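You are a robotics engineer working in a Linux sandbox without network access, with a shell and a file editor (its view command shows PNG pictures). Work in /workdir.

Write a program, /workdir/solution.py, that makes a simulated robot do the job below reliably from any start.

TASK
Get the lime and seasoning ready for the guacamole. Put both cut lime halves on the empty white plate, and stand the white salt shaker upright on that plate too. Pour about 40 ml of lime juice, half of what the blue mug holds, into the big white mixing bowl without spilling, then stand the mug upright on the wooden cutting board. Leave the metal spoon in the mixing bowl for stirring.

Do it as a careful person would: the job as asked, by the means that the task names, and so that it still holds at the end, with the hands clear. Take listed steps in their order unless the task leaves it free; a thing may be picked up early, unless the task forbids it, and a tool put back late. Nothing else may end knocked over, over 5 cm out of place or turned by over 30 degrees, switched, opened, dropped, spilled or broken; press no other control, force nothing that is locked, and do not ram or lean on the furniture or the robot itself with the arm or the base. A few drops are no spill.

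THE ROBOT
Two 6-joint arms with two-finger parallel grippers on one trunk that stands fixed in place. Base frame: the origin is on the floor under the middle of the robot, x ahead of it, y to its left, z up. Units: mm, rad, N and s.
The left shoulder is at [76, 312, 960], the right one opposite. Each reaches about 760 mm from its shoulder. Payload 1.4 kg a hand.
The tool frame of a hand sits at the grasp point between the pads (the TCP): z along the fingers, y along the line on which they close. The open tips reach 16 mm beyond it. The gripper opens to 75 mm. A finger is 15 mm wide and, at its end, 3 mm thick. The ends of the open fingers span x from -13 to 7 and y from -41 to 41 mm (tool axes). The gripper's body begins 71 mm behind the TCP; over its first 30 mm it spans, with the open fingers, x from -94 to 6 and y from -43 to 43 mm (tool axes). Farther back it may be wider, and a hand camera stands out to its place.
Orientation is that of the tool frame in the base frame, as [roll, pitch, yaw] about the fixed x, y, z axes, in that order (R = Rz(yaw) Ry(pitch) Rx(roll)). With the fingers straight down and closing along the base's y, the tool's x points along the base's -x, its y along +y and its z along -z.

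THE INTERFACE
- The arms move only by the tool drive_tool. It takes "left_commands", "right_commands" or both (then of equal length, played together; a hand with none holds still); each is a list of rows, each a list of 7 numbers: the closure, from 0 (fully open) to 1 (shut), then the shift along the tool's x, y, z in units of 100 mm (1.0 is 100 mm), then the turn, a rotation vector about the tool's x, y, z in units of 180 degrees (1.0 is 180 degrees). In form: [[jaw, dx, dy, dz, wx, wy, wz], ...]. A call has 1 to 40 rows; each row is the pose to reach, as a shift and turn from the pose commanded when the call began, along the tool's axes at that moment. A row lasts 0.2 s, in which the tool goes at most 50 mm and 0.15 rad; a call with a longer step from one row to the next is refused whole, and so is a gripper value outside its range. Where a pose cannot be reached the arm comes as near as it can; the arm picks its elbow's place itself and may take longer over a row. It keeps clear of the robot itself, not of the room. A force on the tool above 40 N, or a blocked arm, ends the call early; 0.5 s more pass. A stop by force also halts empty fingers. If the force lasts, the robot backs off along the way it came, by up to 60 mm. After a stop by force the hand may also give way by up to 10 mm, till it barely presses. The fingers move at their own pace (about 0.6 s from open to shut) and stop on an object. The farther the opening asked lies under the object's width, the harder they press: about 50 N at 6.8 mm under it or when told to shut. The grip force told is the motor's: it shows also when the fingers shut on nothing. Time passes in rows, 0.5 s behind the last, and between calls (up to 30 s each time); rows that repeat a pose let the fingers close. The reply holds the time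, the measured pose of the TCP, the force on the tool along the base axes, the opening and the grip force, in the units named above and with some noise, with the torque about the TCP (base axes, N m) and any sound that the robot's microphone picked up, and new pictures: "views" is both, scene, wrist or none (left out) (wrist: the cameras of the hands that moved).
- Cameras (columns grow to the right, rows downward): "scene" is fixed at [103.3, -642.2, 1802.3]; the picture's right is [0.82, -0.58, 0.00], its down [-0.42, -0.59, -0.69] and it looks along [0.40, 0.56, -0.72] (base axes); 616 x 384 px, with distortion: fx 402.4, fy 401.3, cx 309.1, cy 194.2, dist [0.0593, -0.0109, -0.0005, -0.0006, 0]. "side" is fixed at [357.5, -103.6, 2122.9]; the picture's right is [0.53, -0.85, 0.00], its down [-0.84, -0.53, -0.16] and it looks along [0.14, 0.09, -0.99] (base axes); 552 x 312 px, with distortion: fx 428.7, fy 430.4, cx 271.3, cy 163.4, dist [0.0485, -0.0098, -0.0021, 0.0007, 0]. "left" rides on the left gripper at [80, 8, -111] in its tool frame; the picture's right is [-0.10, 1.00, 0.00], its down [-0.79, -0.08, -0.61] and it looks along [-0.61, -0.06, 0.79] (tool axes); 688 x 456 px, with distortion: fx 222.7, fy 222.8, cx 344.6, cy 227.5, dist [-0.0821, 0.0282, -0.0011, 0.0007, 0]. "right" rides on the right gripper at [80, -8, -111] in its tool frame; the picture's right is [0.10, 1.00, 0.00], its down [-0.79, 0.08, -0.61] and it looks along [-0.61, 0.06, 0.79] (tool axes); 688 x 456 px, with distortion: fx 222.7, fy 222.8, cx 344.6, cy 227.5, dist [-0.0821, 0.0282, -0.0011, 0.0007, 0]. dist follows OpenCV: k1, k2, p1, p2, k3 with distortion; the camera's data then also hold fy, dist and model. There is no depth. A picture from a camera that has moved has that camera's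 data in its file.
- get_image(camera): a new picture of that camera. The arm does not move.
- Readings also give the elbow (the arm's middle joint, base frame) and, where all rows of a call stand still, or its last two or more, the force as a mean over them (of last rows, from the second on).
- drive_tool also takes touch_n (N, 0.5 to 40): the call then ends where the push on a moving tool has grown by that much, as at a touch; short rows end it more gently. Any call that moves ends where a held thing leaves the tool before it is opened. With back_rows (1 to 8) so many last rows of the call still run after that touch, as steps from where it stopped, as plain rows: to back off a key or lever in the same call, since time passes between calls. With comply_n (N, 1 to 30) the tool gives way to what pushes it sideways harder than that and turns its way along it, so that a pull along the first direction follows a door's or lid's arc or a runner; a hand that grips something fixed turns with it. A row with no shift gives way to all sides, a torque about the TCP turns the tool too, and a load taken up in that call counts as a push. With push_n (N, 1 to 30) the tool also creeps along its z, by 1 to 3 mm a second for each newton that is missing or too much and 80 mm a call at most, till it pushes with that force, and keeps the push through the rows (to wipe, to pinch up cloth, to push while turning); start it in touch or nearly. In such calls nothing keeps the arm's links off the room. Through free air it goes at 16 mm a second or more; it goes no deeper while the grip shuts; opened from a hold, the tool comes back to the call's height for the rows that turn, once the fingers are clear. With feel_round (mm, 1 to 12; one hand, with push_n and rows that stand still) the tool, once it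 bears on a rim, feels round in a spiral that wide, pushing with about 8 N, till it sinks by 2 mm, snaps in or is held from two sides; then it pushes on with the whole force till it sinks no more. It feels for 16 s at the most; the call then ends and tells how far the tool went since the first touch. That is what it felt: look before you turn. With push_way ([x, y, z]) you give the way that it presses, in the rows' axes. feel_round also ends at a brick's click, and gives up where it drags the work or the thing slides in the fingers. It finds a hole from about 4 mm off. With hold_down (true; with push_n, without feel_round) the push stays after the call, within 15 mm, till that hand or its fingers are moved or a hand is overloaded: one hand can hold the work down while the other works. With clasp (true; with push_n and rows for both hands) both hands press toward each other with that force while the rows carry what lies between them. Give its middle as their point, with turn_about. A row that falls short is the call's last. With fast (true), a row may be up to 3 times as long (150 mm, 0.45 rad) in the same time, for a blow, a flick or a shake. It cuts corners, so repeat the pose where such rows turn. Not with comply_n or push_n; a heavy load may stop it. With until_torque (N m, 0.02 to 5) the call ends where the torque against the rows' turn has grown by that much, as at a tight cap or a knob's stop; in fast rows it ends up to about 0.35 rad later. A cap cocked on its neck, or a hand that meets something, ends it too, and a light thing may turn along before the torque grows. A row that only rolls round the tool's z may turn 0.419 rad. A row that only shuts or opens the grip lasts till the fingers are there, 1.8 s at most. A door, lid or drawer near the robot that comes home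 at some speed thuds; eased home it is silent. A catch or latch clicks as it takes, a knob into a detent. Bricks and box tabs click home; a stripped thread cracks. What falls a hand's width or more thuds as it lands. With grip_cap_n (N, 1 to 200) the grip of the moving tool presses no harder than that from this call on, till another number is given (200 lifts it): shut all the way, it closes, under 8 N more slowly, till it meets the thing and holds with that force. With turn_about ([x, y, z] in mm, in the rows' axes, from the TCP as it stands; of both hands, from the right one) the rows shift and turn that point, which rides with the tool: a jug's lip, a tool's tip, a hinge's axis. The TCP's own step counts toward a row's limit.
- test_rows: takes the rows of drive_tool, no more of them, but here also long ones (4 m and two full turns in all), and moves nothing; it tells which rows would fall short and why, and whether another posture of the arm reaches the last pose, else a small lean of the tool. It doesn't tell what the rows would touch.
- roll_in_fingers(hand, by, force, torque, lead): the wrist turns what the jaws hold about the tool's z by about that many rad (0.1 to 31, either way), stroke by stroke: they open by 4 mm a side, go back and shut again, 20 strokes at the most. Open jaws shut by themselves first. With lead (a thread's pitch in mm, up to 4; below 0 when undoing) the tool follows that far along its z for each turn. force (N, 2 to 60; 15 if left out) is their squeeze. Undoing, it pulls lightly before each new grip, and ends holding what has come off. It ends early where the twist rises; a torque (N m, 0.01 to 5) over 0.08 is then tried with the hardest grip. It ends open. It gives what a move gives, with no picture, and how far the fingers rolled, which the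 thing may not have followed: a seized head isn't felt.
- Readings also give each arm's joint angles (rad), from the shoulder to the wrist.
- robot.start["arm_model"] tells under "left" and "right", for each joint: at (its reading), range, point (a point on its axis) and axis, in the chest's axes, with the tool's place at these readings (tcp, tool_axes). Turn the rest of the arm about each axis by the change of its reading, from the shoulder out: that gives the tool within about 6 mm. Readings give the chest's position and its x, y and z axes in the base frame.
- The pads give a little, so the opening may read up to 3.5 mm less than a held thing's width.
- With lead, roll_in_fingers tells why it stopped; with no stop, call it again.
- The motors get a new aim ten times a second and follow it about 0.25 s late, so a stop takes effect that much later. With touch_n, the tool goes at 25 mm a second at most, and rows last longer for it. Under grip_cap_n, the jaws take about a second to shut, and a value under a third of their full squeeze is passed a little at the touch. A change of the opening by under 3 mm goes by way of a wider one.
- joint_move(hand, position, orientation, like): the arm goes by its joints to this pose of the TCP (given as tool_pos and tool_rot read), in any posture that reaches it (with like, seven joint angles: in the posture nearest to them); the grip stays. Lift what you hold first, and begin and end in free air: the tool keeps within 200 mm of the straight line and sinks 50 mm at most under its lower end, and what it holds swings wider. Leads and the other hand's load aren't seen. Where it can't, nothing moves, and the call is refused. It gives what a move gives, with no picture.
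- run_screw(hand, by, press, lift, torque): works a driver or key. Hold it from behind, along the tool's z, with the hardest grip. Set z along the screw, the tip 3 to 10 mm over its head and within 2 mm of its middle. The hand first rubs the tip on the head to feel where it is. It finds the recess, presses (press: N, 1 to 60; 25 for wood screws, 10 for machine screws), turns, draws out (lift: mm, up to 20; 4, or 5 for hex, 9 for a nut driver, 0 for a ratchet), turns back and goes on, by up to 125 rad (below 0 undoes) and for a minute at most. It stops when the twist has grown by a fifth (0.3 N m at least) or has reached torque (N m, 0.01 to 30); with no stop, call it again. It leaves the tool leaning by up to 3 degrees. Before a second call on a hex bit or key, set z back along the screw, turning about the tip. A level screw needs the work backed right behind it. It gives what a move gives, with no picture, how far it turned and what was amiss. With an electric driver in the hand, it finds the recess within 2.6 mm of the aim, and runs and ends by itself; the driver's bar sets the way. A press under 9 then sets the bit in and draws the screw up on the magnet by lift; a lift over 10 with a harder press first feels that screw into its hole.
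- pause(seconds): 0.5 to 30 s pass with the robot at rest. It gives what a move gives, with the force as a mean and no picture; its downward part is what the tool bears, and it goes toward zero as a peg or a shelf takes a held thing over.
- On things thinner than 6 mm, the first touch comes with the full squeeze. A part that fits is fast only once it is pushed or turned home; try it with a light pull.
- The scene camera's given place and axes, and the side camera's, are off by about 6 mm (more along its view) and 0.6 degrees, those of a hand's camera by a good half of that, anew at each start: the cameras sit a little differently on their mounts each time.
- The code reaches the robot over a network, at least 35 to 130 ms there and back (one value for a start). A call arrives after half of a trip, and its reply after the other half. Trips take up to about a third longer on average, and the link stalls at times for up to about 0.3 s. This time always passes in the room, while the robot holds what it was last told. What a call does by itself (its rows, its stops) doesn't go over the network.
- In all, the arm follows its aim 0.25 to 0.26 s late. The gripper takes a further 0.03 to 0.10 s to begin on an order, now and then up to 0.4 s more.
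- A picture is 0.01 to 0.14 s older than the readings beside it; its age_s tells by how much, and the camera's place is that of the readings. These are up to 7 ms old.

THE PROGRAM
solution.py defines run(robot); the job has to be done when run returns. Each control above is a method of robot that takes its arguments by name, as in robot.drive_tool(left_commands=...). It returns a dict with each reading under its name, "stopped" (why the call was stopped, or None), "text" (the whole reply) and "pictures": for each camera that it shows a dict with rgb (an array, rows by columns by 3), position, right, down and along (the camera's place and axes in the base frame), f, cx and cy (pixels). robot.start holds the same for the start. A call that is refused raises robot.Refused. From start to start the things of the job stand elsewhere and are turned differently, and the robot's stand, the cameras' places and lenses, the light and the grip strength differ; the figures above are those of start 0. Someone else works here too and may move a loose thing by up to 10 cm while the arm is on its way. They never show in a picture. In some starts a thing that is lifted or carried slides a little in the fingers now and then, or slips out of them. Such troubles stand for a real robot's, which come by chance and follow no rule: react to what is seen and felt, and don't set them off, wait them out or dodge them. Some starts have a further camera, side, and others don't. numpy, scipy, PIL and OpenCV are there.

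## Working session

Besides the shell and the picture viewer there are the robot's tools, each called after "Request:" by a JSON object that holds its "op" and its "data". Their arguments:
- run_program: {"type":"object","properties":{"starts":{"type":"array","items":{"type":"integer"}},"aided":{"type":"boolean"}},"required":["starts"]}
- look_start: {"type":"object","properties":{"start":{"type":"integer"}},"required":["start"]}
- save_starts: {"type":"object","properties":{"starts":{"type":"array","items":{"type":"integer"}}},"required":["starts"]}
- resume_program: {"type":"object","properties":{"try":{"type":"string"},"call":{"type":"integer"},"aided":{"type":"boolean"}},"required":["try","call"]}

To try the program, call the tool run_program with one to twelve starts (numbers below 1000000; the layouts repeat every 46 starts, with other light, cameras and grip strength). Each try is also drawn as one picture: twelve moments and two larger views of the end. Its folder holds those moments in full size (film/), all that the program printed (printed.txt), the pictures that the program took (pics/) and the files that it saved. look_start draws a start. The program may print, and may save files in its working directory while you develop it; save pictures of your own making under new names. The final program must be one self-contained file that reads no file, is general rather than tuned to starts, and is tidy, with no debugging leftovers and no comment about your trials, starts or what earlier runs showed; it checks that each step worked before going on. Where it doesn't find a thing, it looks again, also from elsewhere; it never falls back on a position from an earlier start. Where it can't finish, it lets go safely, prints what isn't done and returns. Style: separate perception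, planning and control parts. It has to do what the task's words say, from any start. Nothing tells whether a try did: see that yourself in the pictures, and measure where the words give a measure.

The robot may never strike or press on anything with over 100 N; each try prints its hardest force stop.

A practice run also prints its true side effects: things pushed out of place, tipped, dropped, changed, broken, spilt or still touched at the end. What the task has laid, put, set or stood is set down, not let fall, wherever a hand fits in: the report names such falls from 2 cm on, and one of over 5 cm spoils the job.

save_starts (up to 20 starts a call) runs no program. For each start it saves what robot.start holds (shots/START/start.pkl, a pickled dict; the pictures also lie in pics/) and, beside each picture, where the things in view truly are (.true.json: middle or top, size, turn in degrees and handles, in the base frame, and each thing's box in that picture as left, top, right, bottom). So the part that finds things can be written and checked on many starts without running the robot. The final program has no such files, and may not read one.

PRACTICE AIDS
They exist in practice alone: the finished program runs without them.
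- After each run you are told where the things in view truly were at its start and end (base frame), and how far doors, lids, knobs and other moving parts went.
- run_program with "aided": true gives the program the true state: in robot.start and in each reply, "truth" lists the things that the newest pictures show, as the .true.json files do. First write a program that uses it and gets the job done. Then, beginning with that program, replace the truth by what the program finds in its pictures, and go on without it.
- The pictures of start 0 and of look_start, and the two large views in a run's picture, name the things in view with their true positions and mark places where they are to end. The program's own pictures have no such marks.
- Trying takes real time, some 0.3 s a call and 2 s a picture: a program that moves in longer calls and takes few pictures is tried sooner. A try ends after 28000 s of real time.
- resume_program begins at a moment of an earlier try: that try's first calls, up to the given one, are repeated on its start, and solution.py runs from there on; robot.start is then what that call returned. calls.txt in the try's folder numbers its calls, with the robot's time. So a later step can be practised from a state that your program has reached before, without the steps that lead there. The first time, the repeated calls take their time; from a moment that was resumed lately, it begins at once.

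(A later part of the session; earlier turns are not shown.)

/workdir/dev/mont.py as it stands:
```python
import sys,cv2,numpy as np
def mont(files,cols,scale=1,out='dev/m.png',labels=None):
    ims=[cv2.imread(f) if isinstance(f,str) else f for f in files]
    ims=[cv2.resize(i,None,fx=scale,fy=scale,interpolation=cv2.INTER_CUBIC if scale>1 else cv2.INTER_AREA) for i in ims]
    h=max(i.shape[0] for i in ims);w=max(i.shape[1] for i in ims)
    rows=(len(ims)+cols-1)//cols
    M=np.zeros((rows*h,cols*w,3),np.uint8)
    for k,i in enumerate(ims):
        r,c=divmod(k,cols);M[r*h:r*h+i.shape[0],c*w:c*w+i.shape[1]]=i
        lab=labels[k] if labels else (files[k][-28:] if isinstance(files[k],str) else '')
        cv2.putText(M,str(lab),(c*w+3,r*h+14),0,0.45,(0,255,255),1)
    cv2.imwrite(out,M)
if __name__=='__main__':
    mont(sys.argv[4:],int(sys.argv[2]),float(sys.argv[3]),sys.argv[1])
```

Request:
{"op": "run_program", "data": {"starts": [333,309,280,314]}}

```text
start 333: the program ran to its end; ended at 589 s after 316 calls; force stops 0; side effects: none; picture: runs/037_start333/film.png
truly, at the start (base frame, mm): lime half middle [668.0, -134.0, 948.0], turned -180.0 degrees; side plate top [687.0, -404.0, 921.0], turned 166.0 degrees; lime half middle [604.0, -128.0, 948.0], turned -140.0 degrees; salt shaker middle [803.0, -161.0, 980.0], turned 6.0 degrees; mug middle [526.0, 36.0, 982.0], turned -71.0 degrees; mixing bowl middle [760.0, 40.0, 983.0], turned 180.0 degrees; cutting board top [674.0, 10.0, 935.0], turned 180.0 degrees; spoon middle [696.0, 240.0, 944.0], turned -177.0 degrees; dishwasher power button middle [462.0, 120.0, 825.0], slid to -0.0 (shut 0.0, open 2.0); red onion middle [480.0, 650.0, 948.0], turned 180.0 degrees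; dishwasher start button middle [462.0, 60.0, 825.0], slid to -0.0 (shut 0.0, open 2.0); cutlery drawer middle [567.0, 615.0, 752.0], slid to 0.0 (shut 0.0, open 360.0); side plate middle [687.0, -404.0, 925.0], turned 166.0 degrees; dishwasher door middle [493.0, -128.0, 524.0], turned to -0.0 degrees (shut 0.0, open 88.0); fork middle [715.0, 405.0, 926.0], turned -3.0 degrees
truly, at the end (base frame, mm): lime half middle [700.0, -374.0, 935.0], turned 165.0 degrees; side plate top [687.0, -404.0, 921.0], turned 166.0 degrees; lime half middle [648.0, -405.0, 935.0], turned -154.0 degrees; salt shaker middle [698.0, -431.0, 967.0], turned -2.0 degrees; mug middle [560.0, -125.0, 982.0], turned 162.0 degrees; mixing bowl middle [760.0, 40.0, 983.0], turned 180.0 degrees; cutting board top [674.0, 10.0, 935.0], turned -180.0 degrees; spoon middle [493.0, -74.0, 934.0], turned 25.0 degrees; red onion middle [480.0, 650.0, 948.0], turned 180.0 degrees
truly, parts that move: dishwasher power button slides from 0 (shut) to 2 (open) mm: -0 at the start, -0 to -0 on the way, -0 at the end; dishwasher start button slides from 0 (shut) to 2 (open) mm: -0 at the start, -0 to -0 on the way, -0 at the end; cutlery drawer slides from 0 (shut) to 360 (open) mm: 0 at the start, 0 to 0 on the way, 0 at the end; dishwasher door turns from 0 (shut) to 88 (open) degrees: -0 at the start, -0 to -0 on the way, -0 at the end; kettle switch turns from 0 (shut) to 14 (open) degrees: 0 at the start, 0 to 0 on the way, 0 at the end; kettle lid turns from 0 (shut) to 82 (open) degrees: -0 at the start, -0 to -0 on the way, -0 at the end; tea box lid turns from 0 (shut) to 100 (open) degrees: -0 at the start, -0 to -0 on the way, -0 at the end
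Trouble: there is no place for the spoon in reach
Trouble: the fingers shut to 0 mm on the spoon
Trouble: the fingers shut to 0 mm on the spoon
Trouble: the fingers shut to 0 mm on the spoon
Trouble: the fingers shut to 0 mm on the spoon
Giving up: too many tries have failed
Not done: the spoon in the bowl

start 309: the program ran to its end; ended at 449 s after 247 calls; force stops 0; side effects: none; picture: runs/037_start309/film.png
truly, at the start (base frame, mm): lime half middle [618.0, -184.0, 948.0], turned -180.0 degrees; side plate top [621.0, -448.0, 921.0], turned -16.0 degrees; lime half middle [554.0, -178.0, 948.0], turned -140.0 degrees; salt shaker middle [798.0, -174.0, 980.0], turned -179.0 degrees; mug middle [507.0, -32.0, 982.0], turned -83.0 degrees; mixing bowl middle [710.0, -10.0, 983.0], turned 180.0 degrees; cutting board top [624.0, -40.0, 935.0], turned 180.0 degrees; spoon middle [547.0, 158.0, 944.0], turned -165.0 degrees; red onion middle [430.0, 600.0, 948.0], turned 180.0 degrees; dishwasher start button middle [412.0, 10.0, 825.0], slid to -0.0 (shut 0.0, open 2.0); side plate middle [621.0, -448.0, 925.0], turned -16.0 degrees; cilantro bunch middle [429.0, 747.0, 953.0], turned 180.0 degrees; dishwasher power button middle [412.0, 70.0, 825.0], slid to -0.0 (shut 0.0, open 2.0); dishwasher door middle [443.0, -178.0, 524.0], turned to -0.0 degrees (shut 0.0, open 88.0); cutlery drawer middle [517.0, 565.0, 752.0], slid to 0.0 (shut 0.0, open 360.0); cutting board middle [624.0, -40.0, 925.0], turned -179.0 degrees
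truly, at the end (base frame, mm): lime half middle [651.0, -437.0, 935.0], turned -179.0 degrees; side plate top [621.0, -448.0, 921.0], turned -16.0 degrees; lime half middle [589.0, -435.0, 935.0], turned -177.0 degrees; salt shaker middle [622.0, -478.0, 967.0], turned 158.0 degrees; mug middle [511.0, -238.0, 982.0], turned -175.0 degrees; mixing bowl middle [710.0, -10.0, 983.0], turned 180.0 degrees; cutting board top [624.0, -40.0, 935.0], turned -180.0 degrees; spoon middle [647.0, -57.0, 1009.0], turned 40.0 degrees; red onion middle [430.0, 600.0, 948.0], turned 180.0 degrees; side plate middle [621.0, -448.0, 925.0], turned -16.0 degrees
truly, parts that move: dishwasher start button slides from 0 (shut) to 2 (open) mm: -0 at the start, -0 to -0 on the way, -0 at the end; dishwasher power button slides from 0 (shut) to 2 (open) mm: -0 at the start, -0 to -0 on the way, -0 at the end; dishwasher door turns from 0 (shut) to 88 (open) degrees: -0 at the start, -0 to -0 on the way, -0 at the end; cutlery drawer slides from 0 (shut) to 360 (open) mm: 0 at the start, 0 to 0 on the way, 0 at the end; kettle switch turns from 0 (shut) to 14 (open) degrees: 0 at the start, 0 to 0 on the way, 0 at the end; kettle lid turns from 0 (shut) to 82 (open) degrees: -0 at the start, -0 to -0 on the way, -0 at the end
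All is done.

start 280: the program ran to its end; ended at 380 s after 197 calls; force stops 3, the hardest at 40 N; side effects: none; picture: runs/037_start280/film.png
truly, at the start (base frame, mm): lime half middle [668.0, 66.0, 948.0], turned -180.0 degrees; side plate top [647.0, -195.0, 921.0], turned -91.0 degrees; lime half middle [604.0, 72.0, 948.0], turned -140.0 degrees; salt shaker middle [771.0, 16.0, 980.0], turned 96.0 degrees; mug middle [565.0, 265.0, 982.0], turned -69.0 degrees; mixing bowl middle [760.0, 240.0, 983.0], turned 180.0 degrees; cutting board top [674.0, 210.0, 935.0], turned 180.0 degrees; spoon middle [633.0, 431.0, 944.0], turned -11.0 degrees; dishwasher power button middle [462.0, 320.0, 825.0], slid to -0.0 (shut 0.0, open 2.0); dishwasher start button middle [462.0, 260.0, 825.0], slid to -0.0 (shut 0.0, open 2.0); side plate middle [647.0, -195.0, 925.0], turned -91.0 degrees; cutting board middle [674.0, 210.0, 925.0], turned -179.0 degrees
truly, at the end (base frame, mm): lime half middle [669.0, -221.0, 935.0], turned 156.0 degrees; side plate top [647.0, -195.0, 921.0], turned -91.0 degrees; lime half middle [613.0, -210.0, 935.0], turned -152.0 degrees; salt shaker middle [783.0, 22.0, 980.0], turned 47.0 degrees; mug middle [565.0, 265.0, 982.0], turned -69.0 degrees; mixing bowl middle [760.0, 240.0, 983.0], turned -180.0 degrees; cutting board top [674.0, 210.0, 935.0], turned -180.0 degrees; spoon middle [633.0, 431.0, 944.0], turned -11.0 degrees; dishwasher power button middle [462.0, 320.0, 825.0], slid to -0.0 (shut 0.0, open 2.0); dishwasher start button middle [462.0, 260.0, 825.0], slid to -0.0 (shut 0.0, open 2.0)
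truly, parts that move: dishwasher power button slides from 0 (shut) to 2 (open) mm: -0 at the start, -0 to -0 on the way, -0 at the end; dishwasher start button slides from 0 (shut) to 2 (open) mm: -0 at the start, -0 to -0 on the way, -0 at the end
Trouble: the fingers shut to 0 mm on the salt
Trouble: the left arm was stopped: stopped in row 8 (left hand): the force on the tool passed its limit at 40 N (the readings are from after the stop); the commanded pose is now the measured one
Trouble: the fingers shut to 0 mm on the salt
Trouble: the left arm was stopped: stopped in row 3 (left hand): the force on the tool passed its limit at 40 N (the readings are from after the stop); the commanded pose is now the measured one
Trouble: the left arm was stopped: stopped in row 2 (left hand): the force on the tool passed its limit at 40 N (the readings are from after the stop); the commanded pose is now the measured one
Giving up: too many tries have failed
Not done: the salt on the plate; half of the juice in the bowl; the mug on the board; the spoon in the bowl

start 314: the program ran to its end; ended at 389 s after 209 calls; force stops 0; side effects: none; picture: runs/037_start314/film.png
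truly, at the start (base frame, mm): lime half middle [618.0, -184.0, 948.0], turned -180.0 degrees; side plate top [670.0, -415.0, 921.0], turned -180.0 degrees; lime half middle [554.0, -178.0, 948.0], turned -140.0 degrees; salt shaker middle [782.0, -159.0, 980.0], turned 82.0 degrees; mug middle [512.0, 48.0, 982.0], turned -159.0 degrees; mixing bowl middle [710.0, -10.0, 983.0], turned 180.0 degrees; cutting board top [624.0, -40.0, 935.0], turned 180.0 degrees; spoon middle [583.0, 161.0, 944.0], turned 179.0 degrees; red onion middle [430.0, 600.0, 948.0], turned 180.0 degrees; dishwasher start button middle [412.0, 10.0, 825.0], slid to -0.0 (shut 0.0, open 2.0); cilantro bunch middle [429.0, 747.0, 953.0], turned 180.0 degrees; side plate middle [670.0, -415.0, 925.0], turned -180.0 degrees; dishwasher power button middle [412.0, 70.0, 825.0], slid to -0.0 (shut 0.0, open 2.0); dishwasher door middle [443.0, -178.0, 524.0], turned to -0.0 degrees (shut 0.0, open 88.0); cutlery drawer middle [517.0, 565.0, 752.0], slid to 0.0 (shut 0.0, open 360.0); cutting board middle [624.0, -40.0, 925.0], turned -179.0 degrees
truly, at the end (base frame, mm): lime half middle [679.0, -445.0, 935.0], turned 143.0 degrees; side plate top [670.0, -415.0, 921.0], turned 180.0 degrees; lime half middle [633.0, -418.0, 935.0], turned -155.0 degrees; salt shaker middle [682.0, -390.0, 967.0], turned 52.0 degrees; mug middle [510.0, -239.0, 982.0], turned -175.0 degrees; mixing bowl middle [710.0, -10.0, 983.0], turned 180.0 degrees; cutting board top [624.0, -40.0, 935.0], turned 180.0 degrees; spoon middle [629.0, -2.0, 1010.0], turned -14.0 degrees; red onion middle [430.0, 600.0, 948.0], turned 180.0 degrees
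truly, parts that move: dishwasher start button slides from 0 (shut) to 2 (open) mm: -0 at the start, -0 to -0 on the way, -0 at the end; dishwasher power button slides from 0 (shut) to 2 (open) mm: -0 at the start, -0 to -0 on the way, -0 at the end; dishwasher door turns from 0 (shut) to 88 (open) degrees: -0 at the start, -0 to -0 on the way, -0 at the end; cutlery drawer slides from 0 (shut) to 360 (open) mm: 0 at the start, 0 to 0 on the way, 0 at the end; kettle switch turns from 0 (shut) to 14 (open) degrees: 0 at the start, 0 to 0 on the way, 0 at the end; tea box lid turns from 0 (shut) to 100 (open) degrees: -0 at the start, -0 to -0 on the way, -0 at the end; kettle lid turns from 0 (shut) to 82 (open) degrees: -0 at the start, -0 to -0 on the way, -0 at the end
All is done.
```

```bash
cd /workdir && cat dev/hook.py | head -120; cat dev/v.sh; grep -n -i "spoon" runs/037_start333/log.txt | cut -c1-220 | head -60
```

```text
# ---------------------------------------------------------------- dev hook
import pickle, time, traceback, copy
np.set_printoptions(precision=1, suppress=True, linewidth=200)
LOG = open('log.txt', 'w')
def log(*a): print(*a, file=LOG, flush=True)
def _wrap(cls, name, before=None, after=None):
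    old = getattr(cls, name)
    def new(self, *a, **k):
        if before: before(self, *a, **k)
        r = old(self, *a, **k)
        if after: after(self, r, *a, **k)
        return r
    setattr(cls, name, new)
JL = open('joints.pkl', 'wb')
COUNT = dict(calls=0, pics=0)
def _draw(w, v, k=1):
    im = np.ascontiguousarray(np.uint8(np.clip(v.rgb[..., ::-1], 0, 255)))
    z = np.zeros((6, len(w.mean)))
    for m in w.thing_marks(v, {n: z for n in list(w.anchors) + ['camera']}):
        px, st = v.trace(m.points, m.normals); sc = np.linalg.norm(st, axis=1)
        miss, step = v.find_edges(m.colour, px, unit(st), np.clip(2 * sc, 3, 7))
        for a, o, s, c in zip(px, miss, step, sc):
            im[int(a[1] + .5), int(a[0] + .5)] = (255, 0, 255) if s < .1 else (0, 255, 0) if abs(o) < max(1.5, 1.8 * c) else (0, 0, 255)
    return im
def _pic(self, v, camera):
    COUNT['pics'] += 1; COUNT['calls'] += 1; v.n = COUNT['calls']
def _abs_before(w, v):
    v.before = {h: w.tool(h) for h in HANDS}
    pickle.dump((w.__dict__, v.name, v.raw), open(f'w{v.n:03d}.pkl', 'wb')) if not getattr(v, 'saved', 0) else 0
    v.saved = 1
def _abs(w, fits, v):
    d = twist_between(v.before[v.name], w.tool(v.name)) if v.name in HANDS else np.zeros(6)
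    log(f"  see {v.n} {v.name} dtool {d[:3]} {d[3:] / DEG}", ' '.join(f"{n[:3]}:{a:.2f}/{b:.2f}" for n, (a, b) in fits.items()))
    for n, h in w.holders.items():
        if h: log(f"    held {n} foot {w.place(n)} tilt {tilt_of(w.pose(n)) / DEG:.1f} moved {w.mean[w.slots[n]][:3]} {w.mean[w.slots[n]][3:] / DEG}")
    cv2.imwrite(f'v{v.n:03d}.jpg', _draw(w, v), [1, 93])
def _view(v, r, name, picture): v.raw = picture
def _note(b, r, reply):
    COUNT['reply'] = reply
    if 'truth' in reply and reply['truth']: COUNT['truth'] = reply['truth']
def _send(b, r, h, poses, **k):
    R = COUNT['reply']; t = b.world.tool(h)
    pickle.dump((COUNT['calls'], h, poses, b.world.read[h], R[h + '_joint angles'], b.world.load_of(h), R[h + '_force']), JL); JL.flush()
    log(f"    call {COUNT['calls']} t={R['t']} {h[0]} rows {len(poses)} at {t[:3, 3]} p{np.arccos(-t[2, 2]) / DEG:.0f} lead {(b.aim[h] - b.world.read[h])[:3, 3]} F {R[h + '_force']} w {R[h + '_width']} g {R[h + '_gripper_force']}", k or '')
class _Robot:
    def __init__(s, r): s.r = r; s.start = r.start; s.Refused = r.Refused
    def get_image(s, **k): return s.r.get_image(**k)
    def __getattr__(s, n):
        def f(**k):
            r = getattr(s.r, n)(**k); COUNT['calls'] += 1
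            extra = [l for l in r['text'].split('\n') if l.strip() and not l.startswith(('t:', 'left_', 'right_', 'chest', 'truth')) and 'joints allow' not in l and not (l.startswith('Done') and len(l) < 40)]
            extra = [l for l in extra if not l.startswith('stops so far')]
            if r['stopped'] or extra: log('    !!', r['stopped'], ' | '.join(extra)[:400])
            return r
        return f
_wrap(View, '__init__', None, _view); _wrap(Body, 'picture', None, _pic); _wrap(World, 'absorb', _abs_before, _abs); _wrap(Body, 'note', None, _note); _wrap(Body, 'send', None, _send)
_wrap(Body, 'settle', None, lambda b, r, h, g, *a, **k: log(f"   settled {twist_between(b.world.tool(h), g)[:3]}"))
_wrap(World, 'search', None, lambda w, r, n, *a, **k: log(f"  search {n} {r[0][:3, 3]} yaw {bearing(r[0][:3, 0]) / DEG:.0f} merit {r[1]:.2f}"))
for _n in ('take', 'set_down', 'let_go', 'park', 'survey', 'pour', 'recover', 'lay_spoon', 'hang_spoon'):
    if hasattr(Job, _n): _wrap(Job, _n, (lambda n: lambda j, *a, **k: log(n.upper(), *[x for x in a if isinstance(x, str)], f"cpu {time.process_time():.0f}"))(_n))
def dump(j):
    w = j.world
    for n in w.anchors: log('  world', n, w.place(n), f"yaw {bearing(w.pose(n)[:3, 0]) / DEG:.0f} tilt {tilt_of(w.pose(n)) / DEG:.0f}")
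    for h in HANDS: log('  arm', h, w.mean[w.slots[h + ' arm']] / np.r_[[DEG] * 6, 1, 1, 1, [DEG] * 3], 'mount', w.mean[w.slots[h]][:3])

def tr(name):
    return [{k: v for k, v in t.items() if k not in ('box', 'handles', 'name', 'size')} for t in COUNT.get('truth', []) if t.get('name') == name][:1]
_wrap(Body, 'wait', None, lambda b, r, s: log('   WAIT tilt', f"{tilt_of(b.world.pose('mug')) / DEG:.2f}", tr('mug'), tr('mixing bowl')))
_wrap(Job, 'stand_mug', None, lambda j, r: log('   MUG', tr('mug'), tr('mixing bowl')))
_wrap(Job, 'review', None, lambda j, r: dump(j))
_wrap(Job, 'get_ready', None, lambda j, r: dump(j))
_wrap(World, 'spoon_in_bowl', None, lambda w, r, v: log(f'   SPOONLINE {r:.2f}'))
_wrap(World, 'juice', None, lambda w, r, v: log(f'   JUICE {r[0]:.0f} fit {r[1]:.2f} {v.name}'))
_pm = plan_move
def plan_move(w, n, g):
    m = _pm(w, n, g); log(f'PLAN {n} {m.hand} cost {m.cost:.2f}', 'stop' if m.goal is not g else ''); return m
_print = print
def print(*a, **k):
    if k: return _print(*a, **k)
    log('##', *a); _print(*a)
_run = run
def run(robot):
    try: _run(_Robot(robot))
    except Exception:
        log(traceback.format_exc()); _print(traceback.format_exc()[-400:])
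#!/bin/bash
# v.sh log from-pattern lines
awk "/$2/,0" $1 | grep -v -E 'settled|see .* side' | sed -E 's/dtool \[[^]]*\] \[[^]]*\]//; s/(boa|pla|bow):[0-9.\/]* ?//g; s/ +/ /g' | cut -c1-120 | head -${3:-60}
17:  search spoon [629.4 237.  935. ] yaw -178 merit 1.83
29:  world spoon [625.8 236.4 935. ] yaw -178 tilt 0
329:LAY_SPOON cpu 93
335:PLAN spoon left cost 2.02 stop
355:TAKE spoon left cpu 101
361:    held spoon foot [615.  238.9 994.6] tilt 0.6 moved [0. 0. 0.] [0. 0. 0.]
362:SET_DOWN spoon cpu 102
368:    held spoon foot [520.9 126.4 996.3] tilt 19.3 moved [-3.2 -0.4 -1.6] [ 0.2 -1.1 -0.2]
370:    held spoon foot [520.8 126.9 996.7] tilt 19.6 moved [-3.2 -0.4 -2.1] [-0.1 -3.  -0.2]
376:    held spoon foot [523.4 118.3 958.5] tilt 19.3 moved [-3.4 -0.4 -2.9] [ 0.6 -1.6 -1.1]
382:LET_GO spoon cpu 106
386:PLAN spoon right cost 1.60 
402:TAKE spoon right cpu 116
408:    held spoon foot [527.6  98.2 998.3] tilt 0.3 moved [-0.5 -0.1  0.5] [ 0.1 -0.4  0.3]
414:    held spoon foot [ 729.2   27.2 1035.2] tilt 93.4 moved [-0.5 -0.2  0.5] [ 0.1 -0.3  0.3]
416:    held spoon foot [ 729.1   27.3 1035.2] tilt 93.4 moved [-0.5 -0.2  0.5] [ 0.1 -0.3  0.3]
417:## Trouble: there is no place for the spoon in reach
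420:    held spoon foot [ 729.    27.4 1035.2] tilt 93.4 moved [-0.5 -0.2  0.5] [ 0.1 -0.3  0.3]
422:    held spoon foot [ 728.9   27.6 1035.2] tilt 93.4 moved [-0.5 -0.2  0.5] [ 0.1 -0.3  0.3]
423:LAY_SPOON cpu 122
424:SET_DOWN spoon cpu 122
429:    held spoon foot [527.  -42.2 995. ] tilt 0.4 moved [-1.2 -0.3  1.3] [ 0.2 -0.5  0.6]
431:    held spoon foot [527.  -42.2 995.1] tilt 0.4 moved [-1.2 -0.3  1.3] [ 0.2 -0.5  0.6]
435:    held spoon foot [533.3 -37.8 955.7] tilt 1.8 moved [-1.  -0.5  1.7] [-0.2 -2.2  0.2]
439:LET_GO spoon cpu 125
443:PLAN spoon right cost 1.16 
450:  search spoon [540.6 -46.5 935. ] yaw 25 merit 1.09
458:  search spoon [546.5 -41.9 935. ] yaw 27 merit 0.90
464:TAKE spoon right cpu 139
467:## Trouble: the fingers shut to 0 mm on the spoon
473:LAY_SPOON cpu 141
478:PLAN spoon right cost 1.15 
490:TAKE spoon right cpu 146
493:## Trouble: the fingers shut to 0 mm on the spoon
499:LAY_SPOON cpu 148
504:PLAN spoon right cost 1.15 
514:  search spoon [541.7 -45.1 935. ] yaw 25 merit 0.90
520:TAKE spoon right cpu 158
523:## Trouble: the fingers shut to 0 mm on the spoon
529:LAY_SPOON cpu 160
534:PLAN spoon right cost 1.15 
544:  search spoon [547. -40. 935.] yaw 28 merit 0.91
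550:TAKE spoon right cpu 169
553:## Trouble: the fingers shut to 0 mm on the spoon
560:## Not done: the spoon in the bowl
```

View /workdir/runs/037_start333/film.png

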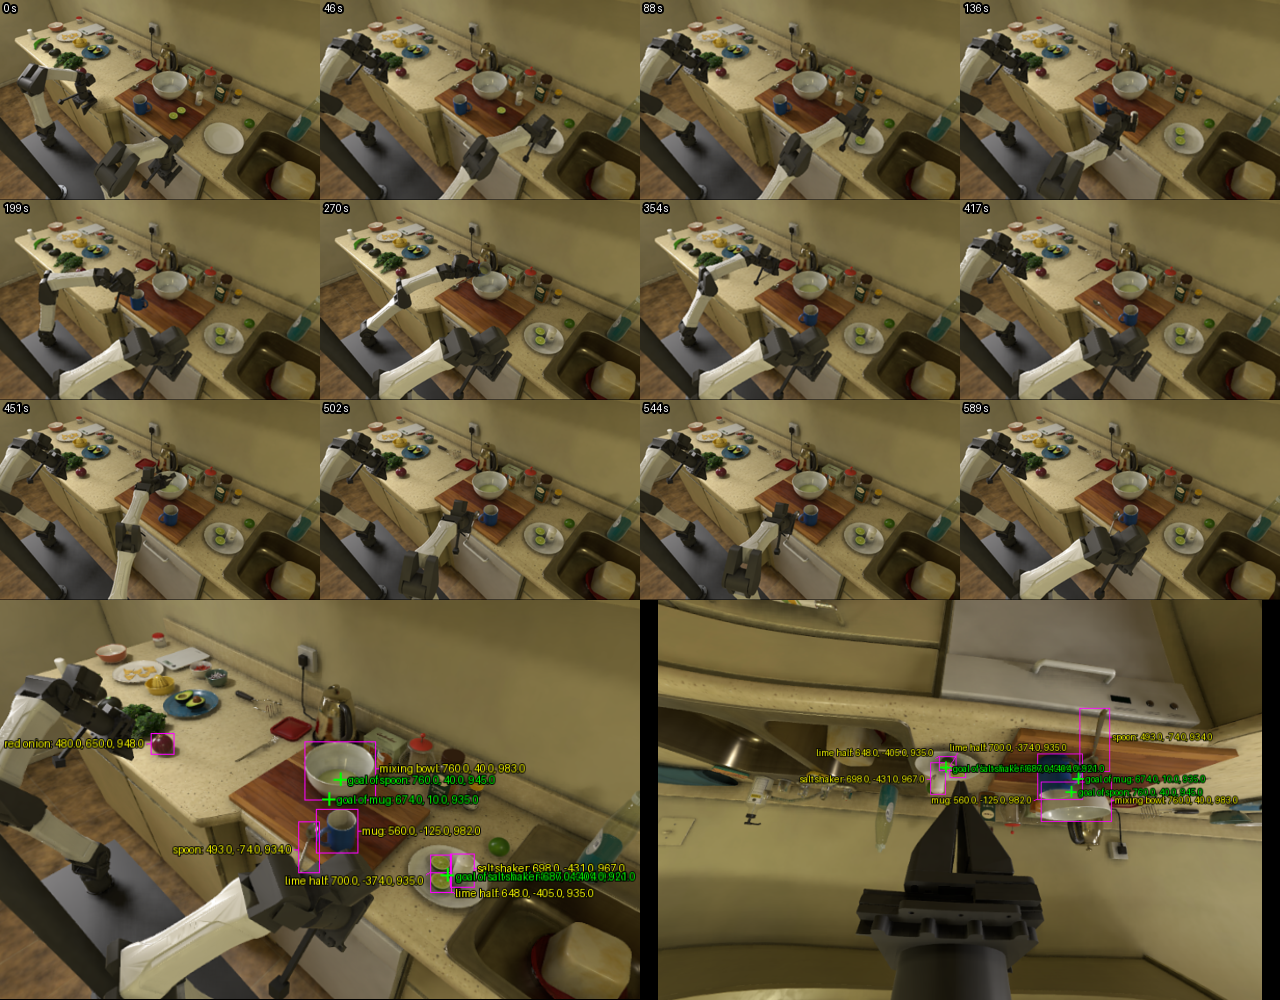

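```bash
cd /workdir && dev/v.sh runs/037_start333/log.txt '^LAY_SPOON' 100 | sed -n 1,90p; cat dev/lib.py | head -40
```

```text
LAY_SPOON cpu 93
PARK right cpu 93
 call 183 t=338.4 l rows 4 at [ 481.3 -97.9 1095. ] p65 lead [-0.2 -1.6 -2.8] F [-7.2, 8.4, -6.6] w 37.8 g 0.0 
 call 184 t=342.6 l rows 18 at [ 611.9 202.1 1015.1] p37 lead [-0.4 0.8 -9.1] F [-3.0, -0.1, -0.2] w 37.8 g 0.2 
 see 185 left spo:1.00/0.97
PLAN spoon left cost 2.02 stop
PARK right cpu 99
 call 186 t=348.9 l rows 2 at [ 611.2 202.4 1015.6] p37 lead [-0.4 0.3 -7.3] F [-1.4, 0.0, 0.7] w 33.6 g 0.2 
 call 187 t=353.6 l rows 19 at [ 643.9 240. 1048. ] p51 lead [ 1.9 1.8 -4.3] F [-2.4, 0.5, -1.0] w 33.6 g 0.1 
 call 188 t=354.9 l rows 3 at [ 642. 239.9 1007.9] p50 lead [0.3 1.8 8.4] F [0.5, -0.6, -1.3] w 33.6 g 0.0 
 call 189 t=356.3 l rows 4 at [ 642.8 239.6 1014.6] p51 lead [ 0.2 0.6 10.4] F [1.7, -0.9, -2.6] w 33.6 g 0.0 
 see 190 left spo:1.00/0.95
 see 191 scene mug:0.56/1.00 fir:0.67/1.00 sec:0.76/0.92 sal:0.24/0.83 spo:0.83/0.48
 call 192 t=359.8 l rows 6 at [664.2 238.9 991. ] p52 lead [ 3.9 1.2 -2.3] F [-6.2, 0.5, -2.0] w 33.6 g 0.1 
 call 193 t=361.2 l rows 4 at [666.5 238.9 984.6] p51 lead [ 0.9 2.6 -6.6] F [-5.6, 0.4, -0.2] w 33.6 g 0.0 
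 call 194 t=362.4 l rows 3 at [663.7 240.2 977.9] p50 lead [0.4 2.1 1.7] F [3.9, -1.3, 1.1] w 33.6 g 0.0 
 call 195 t=363.7 l rows 4 at [666.5 239.7 984.3] p51 lead [0.6 1.1 4.4] F [2.8, -0.8, 0.3] w 33.6 g 0.1 
 see 196 left spo:1.00/0.94
 call 197 t=366.1 l rows 5 at [676.6 240.3 958.5] p51 lead [ 3.6 2.1 -1.2] F [-7.4, 0.6, -1.1] w 33.6 g 0.1 
 call 198 t=367.3 l rows 3 at [680.3 241.7 963.5] p52 lead [ 1.8 1.4 -4. ] F [-4.8, 0.7, 0.2] w 33.6 g 0.1 
 call 199 t=368.7 l rows 4 at [677.3 239.1 958. ] p51 lead [-1.8 -1.5 -9.2] F [-2.4, 0.2, 1.0] w 33.6 g 0.1 
 call 200 t=370.1 l rows 4 at [678.7 242.2 962.5] p51 lead [ 1.1 1.1 -4.4] F [-7.5, 1.2, -2.1] w 33.6 g 0.1 
TAKE spoon left cpu 101
 call 201 t=371.6 l rows 5 at [677.6 242.4 951.7] p50 lead [ 0.8 1.1 -3.8] F [1.4, -0.3, 1.6] w 33.6 g 0.0 
 call 202 t=373.8 l rows 3 at [678.3 242.7 949.5] p51 lead [ 0.1 0.8 -1.6] F [-3.6, -0.3, -0.1] w 6.2 g 33.9 {'grip_cap_
 call 203 t=376.0 l rows 8 at [ 665.5 241.7 1008.2] p50 lead [-0.4 -1.2 14.9] F [-0.1, 0.6, -2.8] w 6.2 g 34.3 
 see 204 left spo:0.22/0.25
 held spoon foot [615. 238.9 994.6] tilt 0.6 moved [0. 0. 0.] [0. 0. 0.]
SET_DOWN spoon cpu 102
 call 205 t=379.1 l rows 5 at [ 665.6 243.3 1059.3] p59 lead [-0.7 -0.8 14. ] F [9.0, -1.9, 2.9] w 6.2 g 34.7 
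 call 206 t=385.3 l rows 28 at [ 513.5 76.4 1164.9] p60 lead [-4.4 -1.9 5.3] F [3.5, 0.7, 0.6] w 6.2 g 34.4 
 call 207 t=387.9 l rows 10 at [ 512.1 76.7 1006.9] p53 lead [-0.6 -1.6 8.3] F [6.3, -0.9, 1.4] w 6.2 g 34.5 
 see 208 left mug:0.48/0.93 sec:0.75/0.50 sal:0.32/1.00 spo:0.12/1.00
 held spoon foot [520.9 126.4 996.3] tilt 19.3 moved [-3.2 -0.4 -1.6] [ 0.2 -1.1 -0.2]
 see 209 scene mug:0.53/1.00 fir:0.67/1.00 sec:0.76/0.92 sal:0.24/0.67 spo:0.41/0.80
 held spoon foot [520.8 126.9 996.7] tilt 19.6 moved [-3.2 -0.4 -2.1] [-0.1 -3. -0.2]
 call 210 t=392.4 l rows 7 at [516.2 66.4 969.3] p51 lead [-0. -1.3 -6.1] F [-0.2, 1.4, 1.2] w 6.2 g 34.4 
 call 211 t=393.6 l rows 3 at [514.5 67.6 958.3] p50 lead [ 1.4 -1.9 -1.4] F [2.3, 0.5, 0.0] w 6.2 g 34.4 
 call 212 t=395.0 l rows 4 at [517.5 67.4 965.3] p51 lead [ 2.4 -1. 1.6] F [-3.6, 0.4, -0.8] w 6.2 g 34.8 
 see 213 left mug:0.39/1.00 sec:0.82/0.21 sal:0.31/0.67 spo:0.32/0.80
 held spoon foot [523.4 118.3 958.5] tilt 19.3 moved [-3.4 -0.4 -2.9] [ 0.6 -1.6 -1.1]
 call 214 t=398.1 l rows 8 at [520. 59.1 950.8] p53 lead [ -4.7 -0.4 -12.5] F [1.9, 0.3, 3.0] w 6.2 g 35.3 
 call 215 t=399.4 l rows 4 at [521. 60.4 950.2] p54 lead [ -8.3 6.6 -21.1] F [0.3, 0.3, 3.3] w 6.2 g 34.8 
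 call 216 t=400.6 l rows 3 at [518.8 59.7 950.1] p53 lead [ -8.9 5.1 -21.7] F [-3.5, 0.5, 1.1] w 6.2 g 34.4 
 call 217 t=402.4 l rows 6 at [519.5 59.7 951.2] p53 lead [-0.2 -1.2 -3. ] F [-1.9, 1.0, -1.5] w 6.2 g 34.8 
LET_GO spoon cpu 106
 call 218 t=403.6 l rows 2 at [523. 58.2 955.1] p54 lead [-3.5 0.1 -7.2] F [0.1, -0.1, -0.1] w 25.9 g 0.0 
 call 219 t=405.8 l rows 8 at [ 516. 94.7 1004.4] p53 lead [ 0.4 0.2 11.1] F [-0.1, -0.2, -2.3] w 25.9 g 0.0 
 see 220 left mug:0.58/0.97 sec:0.87/0.50 sal:0.36/0.70 spo:1.00/0.59
PLAN spoon right cost 1.60 
PARK left cpu 113
 call 221 t=417.2 l rows 19 at [ 269.7 379.7 1149. ] p35 lead [-2.6 -0. -0.6] F [1.3, 0.4, 1.7] w 25.9 g 0.0 
 call 222 t=418.8 r rows 2 at [ 266.5 -379.6 1149.1] p35 lead [-1. 0.3 -0.1] F [-0.1, -0.4, 1.6] w 33.9 g 0.1 
 call 223 t=422.7 r rows 16 at [ 509.6 -33. 1074.1] p52 lead [ 0.2 3. -4.3] F [-2.4, -0.8, -0.8] w 33.9 g 0.0 
 call 224 t=424.1 r rows 4 at [ 508.4 -32.9 1014.2] p44 lead [ 0.5 0.9 -6. ] F [-1.7, -0.8, -0.4] w 33.9 g 0.0 
 see 225 right mug:0.36/0.63 spo:0.75/0.60
 see 226 scene mug:0.49/1.00 fir:0.67/1.00 sec:0.76/0.92 sal:0.24/0.67
 call 227 t=427.8 r rows 6 at [512.3 -16.4 973.6] p44 lead [-0.1 2.5 -8.3] F [-0.3, -0.5, -0.1] w 33.9 g 0.1 
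 see 228 right mug:0.21/0.90 spo:0.81/0.59
 call 229 t=430.4 r rows 5 at [516.2 -2. 954.4] p44 lead [-0.6 1.2 -9.3] F [-0.4, -1.1, 1.3] w 33.9 g 0.1 
 call 230 t=431.7 r rows 4 at [517.7 -3.2 953.1] p45 lead [ 1. -2.4 -1.7] F [5.1, 1.4, 1.7] w 34.3 g 0.4 
TAKE spoon right cpu 116
 call 231 t=433.1 r rows 4 at [519. -2.6 952.7] p45 lead [-0.5 -3. -6.9] F [6.8, 2.6, 4.3] w 34.3 g 0.0 
 call 232 t=435.3 r rows 3 at [519.5 -2.2 952.9] p45 lead [-1. -3.4 -7. ] F [4.7, 1.4, 3.1] w 9.7 g 26.6 {'grip_cap_n': 
 call 233 t=437.5 r rows 8 at [ 514.1 -14.6 1017.5] p45 lead [ 3.3 0.6 -0.5] F [-7.2, -2.7, -3.6] w 9.7 g 26.9 
 see 234 right mug:0.25/0.68 spo:0.32/0.52
 held spoon foot [527.6 98.2 998.3] tilt 0.3 moved [-0.5 -0.1 0.5] [ 0.1 -0.4 0.3]
 call 235 t=440.6 r rows 5 at [ 513.6 -15.6 1040.2] p52 lead [ 0.5 0.6 10. ] F [5.9, 1.6, 1.9] w 9.7 g 26.8 
 call 236 t=446.4 r rows 26 at [ 562.1 -77.3 1210.1] p64 lead [-2.5 -1.2 12.4] F [0.6, -1.6, -1.1] w 9.7 g 26.8 
 call 237 t=448.9 r rows 10 at [ 677.2 -27.8 1124.1] p65 lead [ 4.6 0.7 -6.1] F [1.6, 0.0, 1.5] w 9.7 g 27.2 
 see 238 right mug:0.35/0.98
 held spoon foot [ 729.2 27.2 1035.2] tilt 93.4 moved [-0.5 -0.2 0.5] [ 0.1 -0.3 0.3]
 see 239 scene mug:0.72/1.00 fir:0.67/1.00 sec:0.76/0.92 sal:0.24/0.67
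 held spoon foot [ 729.1 27.3 1035.2] tilt 93.4 moved [-0.5 -0.2 0.5] [ 0.1 -0.3 0.3]
## Trouble: there is no place for the spoon in reach
RECOVER cpu 120
 see 240 scene mug:0.72/1.00 fir:0.67/1.00 sec:0.76/0.85 sal:0.24/0.67
 held spoon foot [ 729. 27.4 1035.2] tilt 93.4 moved [-0.5 -0.2 0.5] [ 0.1 -0.3 0.3]
 held spoon foot [ 728.9 27.6 1035.2] tilt 93.4 moved [-0.5 -0.2 0.5] [ 0.1 -0.3 0.3]
LAY_SPOON cpu 122
SET_DOWN spoon cpu 122
 call 242 t=456.4 r rows 11 at [ 561. -78.6 1217.1] p64 lead [-3.7 -1.5 10.2] F [4.1, 1.5, 2.9] w 9.7 g 26.4 
 call 243 t=463.2 r rows 31 at [ 428.7 -101.1 1014.7] p44 lead [ 1.3 -0.1 6.1] F [3.1, 2.3, 0.6] w 9.7 g 26.3 
 see 244 right mug:0.60/0.87 fir:0.35/0.88 sec:1.00/0.91 sal:0.23/1.00 spo:0.32/0.52
 held spoon foot [527. -42.2 995. ] tilt 0.4 moved [-1.2 -0.3 1.3] [ 0.2 -0.5 0.6]
 see 245 scene mug:0.72/0.98 fir:0.67/1.00 sec:0.76/0.92 sal:0.23/0.67
 held spoon foot [527. -42.2 995.1] tilt 0.4 moved [-1.2 -0.3 1.3] [ 0.2 -0.5 0.6]
 call 246 t=467.6 r rows 6 at [435.1 -96.4 975.5] p45 lead [ 2.6 0.9 -1.4] F [0.4, 1.4, 2.3] w 9.6 g 33.3 
 see 247 right mug:0.46/0.97 sec:1.00/0.68 spo:0.19/0.53
 held spoon foot [533.3 -37.8 955.7] tilt 1.8 moved [-1. -0.5 1.7] [-0.2 -2.2 0.2]
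import glob,pickle,json,time,sys
for f in sorted(glob.glob('/workdir/src/*.py')):exec(compile(open(f).read(),f,'exec'))
sys.path.insert(0,'/workdir/dev')
from mont import mont
np.set_printoptions(precision=1,suppress=True,linewidth=200)
def start(s): return pickle.load(open(f'/workdir/shots/{s}/start.pkl','rb'))
def rpose(r,h):
    p=shift(r[h+'_tool_pos']);p[:3,:3]=Rotation.from_euler('xyz',r[h+'_tool_rot']).as_matrix();return p
def true_things(L):
    K={'cutting board':'board','mixing bowl':'bowl','side plate':'plate','salt shaker':'salt','mug':'mug','lime half':'lime','spoon':'spoon'};T={}
    L=sorted({(t['name'],tuple(t['centre'])):t for t in L if 'centre' in t and t['name'] in K}.items())
    for _,t in L:
        k=K[t['name']];yaw=float(t['yaw'])*DEG;p=np.r_[np.array(t['centre'][:2],float),t['foot_top_z'][0]]
        if k=='lime':k=LIMES[LIMES[0] in T]
        if k=='mug':p=p-19*level(yaw)
        if k=='spoon':p=p+63*level(yaw)
        if k=='board':yaw=1*DEG
        T[k]=shift(p)@spin(2,yaw if k in('mug','spoon','board') else 0)
    if 'board' not in T and 'bowl' in T:T['board']=shift(T['bowl'][:3,3]+[-86,-30,-20])@spin(2,DEG)
    return T
def truth(s): return true_things([t for f in glob.glob(f'/workdir/shots/{s}/pics/*.true.json') for t in json.load(open(f))['things']])
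def draw(w,v,k=2):
    im=cv2.resize(np.uint8(np.clip(v.rgb[...,::-1],0,255)),None,fx=k,fy=k,interpolation=cv2.INTER_CUBIC)
    w.prepare(v);z=np.zeros((6,len(w.mean)))
    for m in w.thing_marks(v,{n:z for n in list(w.anchors)+['camera']}):
        px,st=v.trace(m.points,m.normals);sc=np.linalg.norm(st,axis=1);miss,step=v.find_edges(m.colour,px,unit(st),np.clip(2*sc,3,7))
        for a,o,s,c in zip(px,miss,step,sc):cv2.circle(im,tuple(((a+.5)*k).astype(int)),1,(255,0,255) if s<.1 else (0,255,0) if abs(o)<max(1.5,1.8*c) else (0,0,255),-1)
    return im
```

```bash
cd /workdir && dev/v.sh runs/037_start280/log.txt '^PLAN salt' 110
```

```text
PLAN salt left cost 2.60 stop
PARK right cpu 56
 call 117 t=214.2 r rows 16 at [ 271.1 -380.6 1150.6] p35 lead [-3.6 1.4 -1.1] F [1.8, 1.2, 2.9] w 61.6 g 0.0 
 call 118 t=215.4 l rows 2 at [ 270.4 379.5 1147.8] p35 lead [-0.3 0.4 -1.8] F [-0.2, 0.1, -0.4] w 71.6 g 0.0 
 call 119 t=216.9 l rows 4 at [ 268.7 378.5 1178.5] p44 lead [0.8 0.8 4.2] F [-0.1, -1.6, -3.2] w 71.6 g 0.0 
 call 120 t=221.8 l rows 21 at [ 709.3 44.2 1089.9] p80 lead [ 2.2 -2.5 -3.9] F [-2.8, 1.5, -1.1] w 71.6 g 0.0 
 call 121 t=223.0 l rows 3 at [ 710.4 43.5 1047.6] p79 lead [-1.9 -0.4 11.4] F [8.2, -3.0, 2.4] w 71.6 g 0.1 
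 call 122 t=224.4 l rows 4 at [ 711.7 45.2 1051.7] p80 lead [-1.7 1.1 21.3] F [0.3, 0.1, -2.1] w 71.6 g 0.0 
 see 123 left fir:0.66/1.00 sal:1.00/0.96
 see 124 scene mug:0.71/0.98 fir:0.80/0.92 sec:0.87/0.85 spo:0.98/0.98
 call 125 t=228.3 l rows 6 at [ 738. 31.7 1049.1] p82 lead [ 0.1 -3.1 -6.5] F [-8.4, 3.1, -1.8] w 71.6 g 0.1 
 call 126 t=230.1 l rows 6 at [ 737.3 31.4 1029.7] p80 lead [ 0.6 -2.5 -12.1] F [-8.2, 2.7, 0.0] w 71.6 g 0.1 
 see 127 left fir:0.43/0.92 sal:1.00/0.95
 call 128 t=232.5 l rows 5 at [ 757. 23.3 1061.4] p86 lead [ 1.6 -4.4 -50.9] F [-12.3, 5.4, 1.7] w 71.6 g 0.0 
 call 129 t=234.9 l rows 9 at [ 755. 22.4 1012. ] p79 lead [ -0.7 -2.8 -21.9] F [-12.9, 6.0, -0.6] w 71.6 g 0.1 
 call 130 t=236.4 l rows 4 at [ 756.2 24.5 1012.5] p79 lead [ 1.2 -1.9 -15. ] F [-9.1, 3.4, 0.7] w 71.6 g 0.0 
 call 131 t=237.8 l rows 4 at [ 756. 20.9 1014.8] p80 lead [-0.9 -3.1 -9.6] F [2.2, -1.0, 1.6] w 71.6 g 0.0 
TAKE salt left cpu 58
 call 132 t=240.8 l rows 3 at [ 755. 18.7 1015.1] p80 lead [ 0.2 -0.9 -9.9] F [6.5, -2.8, 3.3] w 0.0 g 23.1 {'grip_cap_n
## Trouble: the fingers shut to 0 mm on the salt
RECOVER cpu 58
 call 133 t=242.0 l rows 2 at [ 754.9 18.3 1015.2] p80 lead [ 0.3 -0.5 -10. ] F [6.9, -2.5, 3.4] w 24.7 g 0.0 
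 call 134 t=244.3 l rows 8 at [ 709.7 39.6 1050.9] p79 lead [-1.3 3. 7. ] F [14.2, -5.3, 2.9] w 24.7 g 0.0 
 see 135 scene mug:0.71/1.00 fir:0.80/0.92 sec:0.87/0.92 spo:0.98/0.98
 search salt [773.9 28.2 935. ] yaw 0 merit 0.66
 see 135 scene mug:0.71/1.00 fir:0.80/0.92 sec:0.87/0.85 spo:0.98/0.98
PLAN salt left cost 4.18 stop
PARK right cpu 70
 call 137 t=256.9 l rows 2 at [ 709.4 40.3 1048.3] p79 lead [-1.1 2.2 9.6] F [7.0, -2.7, 1.2] w 71.8 g 0.1 
 call 138 t=258.6 l rows 5 at [ 716.6 49.4 1055. ] p82 lead [-0.2 3.9 6.9] F [7.3, -2.5, 0.9] w 71.8 g 0.3 
 see 139 left sal:0.82/0.85
 see 140 scene mug:0.71/1.00 fir:0.80/0.92 sec:0.87/0.85 spo:0.98/0.98
 call 141 t=262.5 l rows 6 at [ 745.4 41.4 1044.9] p83 lead [ 2.2 1.8 -8.1] F [-9.9, 2.8, -2.1] w 71.8 g 0.2 
 call 142 t=263.9 l rows 4 at [ 745.1 38.3 1038.1] p82 lead [ 1.4 -0.7 -10.7] F [-6.0, 2.1, 0.3] w 71.8 g 0.0 
 see 143 left sal:0.90/0.79
 call 144 t=266.4 l rows 5 at [ 763.9 31.3 1071.3] p88 lead [ 3.2 -1.7 -62.7] F [-7.4, 2.9, 4.3] w 71.8 g 0.1 
 !! stopped in row 8 (left hand): the force on the tool passed its limit at 40 N (the readings are from after the stop);
## Trouble: the left arm was stopped: stopped in row 8 (left hand): the force on the tool passed its limit at 40 N (the 
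RECOVER cpu 72
 call 146 t=269.5 l rows 2 at [ 767.1 31.1 1029.4] p85 lead [ 0.2 -0.2 -5.4] F [2.4, -0.5, -0.5] w 74.8 g 0.1 
 call 147 t=271.8 l rows 8 at [ 715.3 49.4 1075.3] p84 lead [ 0. -1.1 -6.1] F [8.9, -3.0, 3.0] w 74.8 g 0.0 
 see 148 scene mug:0.71/1.00 fir:0.80/0.92 sec:0.87/0.85 spo:0.98/0.98
PLAN salt left cost 4.15 stop
PARK right cpu 81
 call 150 t=281.6 l rows 2 at [ 714.6 49.5 1070. ] p84 lead [ 0.6 -1.1 -0.8] F [6.6, -2.1, 1.1] w 71.8 g 0.0 
 call 151 t=282.9 l rows 3 at [ 716.3 49.9 1073. ] p84 lead [ 1.4 -1.3 -16.1] F [-4.1, 1.7, 0.2] w 71.8 g 0.1 
 call 152 t=284.5 l rows 5 at [ 715.9 47.8 1053.8] p81 lead [ -0.9 -1.9 -17.8] F [-0.5, 0.3, 1.3] w 71.8 g 0.0 
 see 153 left sal:0.83/0.88
 see 154 scene mug:0.71/0.98 fir:0.80/0.92 sec:0.87/0.85 spo:0.98/0.98
 call 155 t=288.3 l rows 6 at [ 746.3 41.5 1037.6] p83 lead [ 1.1 -0.4 -13.4] F [-10.2, 2.5, -0.7] w 71.8 g 0.1 
 call 156 t=289.8 l rows 4 at [ 745.4 37.9 1036.5] p82 lead [ -0.9 -4.7 -14.4] F [-9.7, 2.9, -1.3] w 71.8 g 0.1 
 see 157 left sal:1.00/0.81
 call 158 t=292.3 l rows 5 at [ 763.9 33.4 1077.5] p89 lead [ 3. -2.8 -72.5] F [-9.9, 3.5, 9.5] w 71.8 g 0.0 
 call 159 t=296.1 l rows 16 at [762.1 31.5 974.9] p77 lead [-1. -3.5 22.3] F [-9.4, 3.6, -5.7] w 71.8 g 0.0 
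 call 160 t=298.7 l rows 10 at [ 763.1 32.3 1048.5] p84 lead [ 1.1 -0.7 -32.9] F [-0.6, -0.9, 2.9] w 71.8 g 0.0 
 call 161 t=301.1 l rows 9 at [ 763.6 32.1 1067.8] p88 lead [ 2.7 -2.2 -69.4] F [-5.3, 1.0, 5.4] w 71.8 g 0.1 
TAKE salt left cpu 83
 call 162 t=304.1 l rows 3 at [ 763. 32.6 1100.5] p92 lead [ 4.6 -3.3 -102.4] F [-9.8, 4.1, 8.1] w 0.3 g 0.0 {'grip_cap_
## Trouble: the fingers shut to 0 mm on the salt
RECOVER cpu 83
 !! None left hand out of reach, approached as far as the arm can: row 1 (row 1: the arm is stretched; short by 0.0 mm a
 call 164 t=307.0 l rows 2 at [ 771.7 27.3 1019.9] p90 lead [ -4.8 2.3 -21.7] F [9.7, -4.3, 8.2] w 25.1 g 0.2 
 call 165 t=309.8 l rows 11 at [ 721.1 45.4 1047.2] p98 lead [-1.2 -1.3 8.6] F [10.0, -2.7, 2.1] w 25.1 g 0.0 
 see 166 scene mug:0.71/1.00 fir:0.80/0.92 sec:0.87/0.77 spo:0.98/0.95
PLAN salt left cost 4.32 stop
PARK right cpu 92
 call 168 t=320.4 l rows 2 at [ 720.4 45.7 1055.1] p100 lead [-0.1 -1.7 0.7] F [6.1, -1.2, 1.8] w 71.7 g 0.0 
 call 169 t=322.3 l rows 6 at [ 715.8 53.8 1032.5] p77 lead [ 1.4 3.6 31.4] F [-7.2, 2.5, -1.7] w 71.7 g 0.1 
 call 170 t=324.1 l rows 6 at [ 717. 56.6 1025.7] p77 lead [-1.6 4.5 48. ] F [1.6, -1.1, -1.3] w 71.7 g 0.0 
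 call 171 t=326.5 l rows 9 at [ 716.3 55.6 1022.3] p77 lead [-2.4 1.4 51.4] F [-0.1, -0.1, -0.8] w 71.7 g 0.0 
 see 172 left fir:1.00/0.86 sal:1.00/0.93
 see 173 scene mug:0.71/1.00 fir:0.80/0.92 sec:0.87/0.85 spo:0.98/0.98
 call 174 t=330.8 l rows 8 at [ 744.5 43. 1013.3] p79 lead [ 1.4 -1.5 31.8] F [-9.1, 3.2, -1.7] w 71.7 g 0.1 
 call 175 t=332.6 l rows 6 at [ 747.5 43.5 1032.7] p81 lead [-0.5 0.1 36.3] F [1.5, -0.5, 0.7] w 71.7 g 0.0 
 see 176 left fir:0.24/0.71 sal:1.00/0.93
 call 177 t=335.6 l rows 7 at [ 763.3 38.2 1062.3] p86 lead [ 5.1 -5.6 -32.3] F [-10.8, 5.0, 7.7] w 71.7 g 0.0 
 call 178 t=338.1 l rows 9 at [ 764.1 35.2 1020.6] p82 lead [ 3.5 -7.1 -14.5] F [-9.9, 4.6, 5.5] w 71.7 g 0.2 
 call 179 t=339.5 l rows 4 at [ 764.8 37.3 1015.1] p81 lead [ 2.9 -4.3 -11.3] F [-14.6, 4.7, 4.2] w 71.7 g 0.0 
 call 180 t=340.9 l rows 4 at [ 763.6 34.6 1014.4] p81 lead [ 0.2 -6.8 -16.6] F [-11.8, 6.2, 4.8] w 71.7 g 0.0 
TAKE salt left cpu 95
 !! stopped in row 3 (left hand): the force on the tool passed its limit at 40 N (the readings are from after the stop);
## Trouble: the left arm was stopped: stopped in row 3 (left hand): the force on the tool passed its limit at 40 N (the 
RECOVER cpu 95
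 call 182 t=345.0 l rows 2 at [ 765.5 35.8 1020.3] p82 lead [ 0.9 -0.4 -14.8] F [12.0, -4.7, 3.8] w 25.0 g 0.1 
 call 183 t=347.3 l rows 8 at [ 716.5 56.1 1064.8] p82 lead [ 1. 3.4 -3.3] F [9.9, -4.6, 2.8] w 25.0 g 0.1 
 see 184 scene mug:0.71/1.00 fir:0.80/0.92 sec:0.87/0.85 spo:0.98/0.98
PLAN salt left cost 4.58 stop
PARK right cpu 104
 call 186 t=357.9 l rows 2 at [ 715.6 57.3 1060.5] p82 lead [1.7 2.3 1. ] F [3.7, -0.8, 0.7] w 72.6 g 0.1 
 call 187 t=359.2 l rows 3 at [ 718.3 57.5 1066.4] p83 lead [ 3.9 0.3 -11.7] F [-8.3, 2.4, -1.8] w 72.6 g 0.1 
 call 188 t=360.6 l rows 4 at [ 718.9 54. 1055.2] p82 lead [ 2.2 -1.8 -13.6] F [-6.4, 3.0, -1.4] w 72.6 g 0.0 
 see 189 left fir:0.39/1.00 sal:0.85/0.95
 see 190 scene mug:0.71/1.00 fir:0.80/0.92 sec:0.87/0.85 spo:0.98/0.93
 call 191 t=364.4 l rows 6 at [ 748.9 40.1 1029.7] p82 lead [ 0.3 -2.8 -13.1] F [-9.4, 4.4, 0.3] w 72.6 g 0.1 
 see 192 left fir:0.20/0.83 sal:1.00/0.94
 call 193 t=366.7 l rows 4 at [ 765.2 30.8 1068. ] p89 lead [ 2.1 -4.3 -66.1] F [-5.1, 2.9, 4.6] w 72.6 g 0.1 
 call 194 t=370.2 l rows 14 at [ 762.4 29.6 1063.4] p87 lead [ 2.6 -2.9 -67.3] F [-10.4, 4.8, 4.3] w 72.6 g 0.0 
 !! stopped in row 2 (left hand): the force on the tool passed its limit at 40 N (the readings are from after the stop);
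## Trouble: the left arm was stopped: stopped in row 2 (left hand): the force on the tool passed its limit at 40 N (the 
## Giving up: too many tries have failed
PARK left cpu 107
 call 196 t=374.9 l rows 9 at [ 716.9 48.8 1241. ] p105 lead [ 4.3 -0.3 -1.5] F [2.2, -1.4, 1.1] w 72.6 g 0.1 
 call 197 t=379.7 l rows 21 at [ 265.5 380.7 1145.9] p37 lead [ 2.6 -3.4 2.6] F [2.2, 0.3, 2.2] w 72.6 g 0.0 
PARK right cpu 108
## Not done: the salt on the plate; half of the juice in the bowl; the mug on the board; the spoon in the bowl
```

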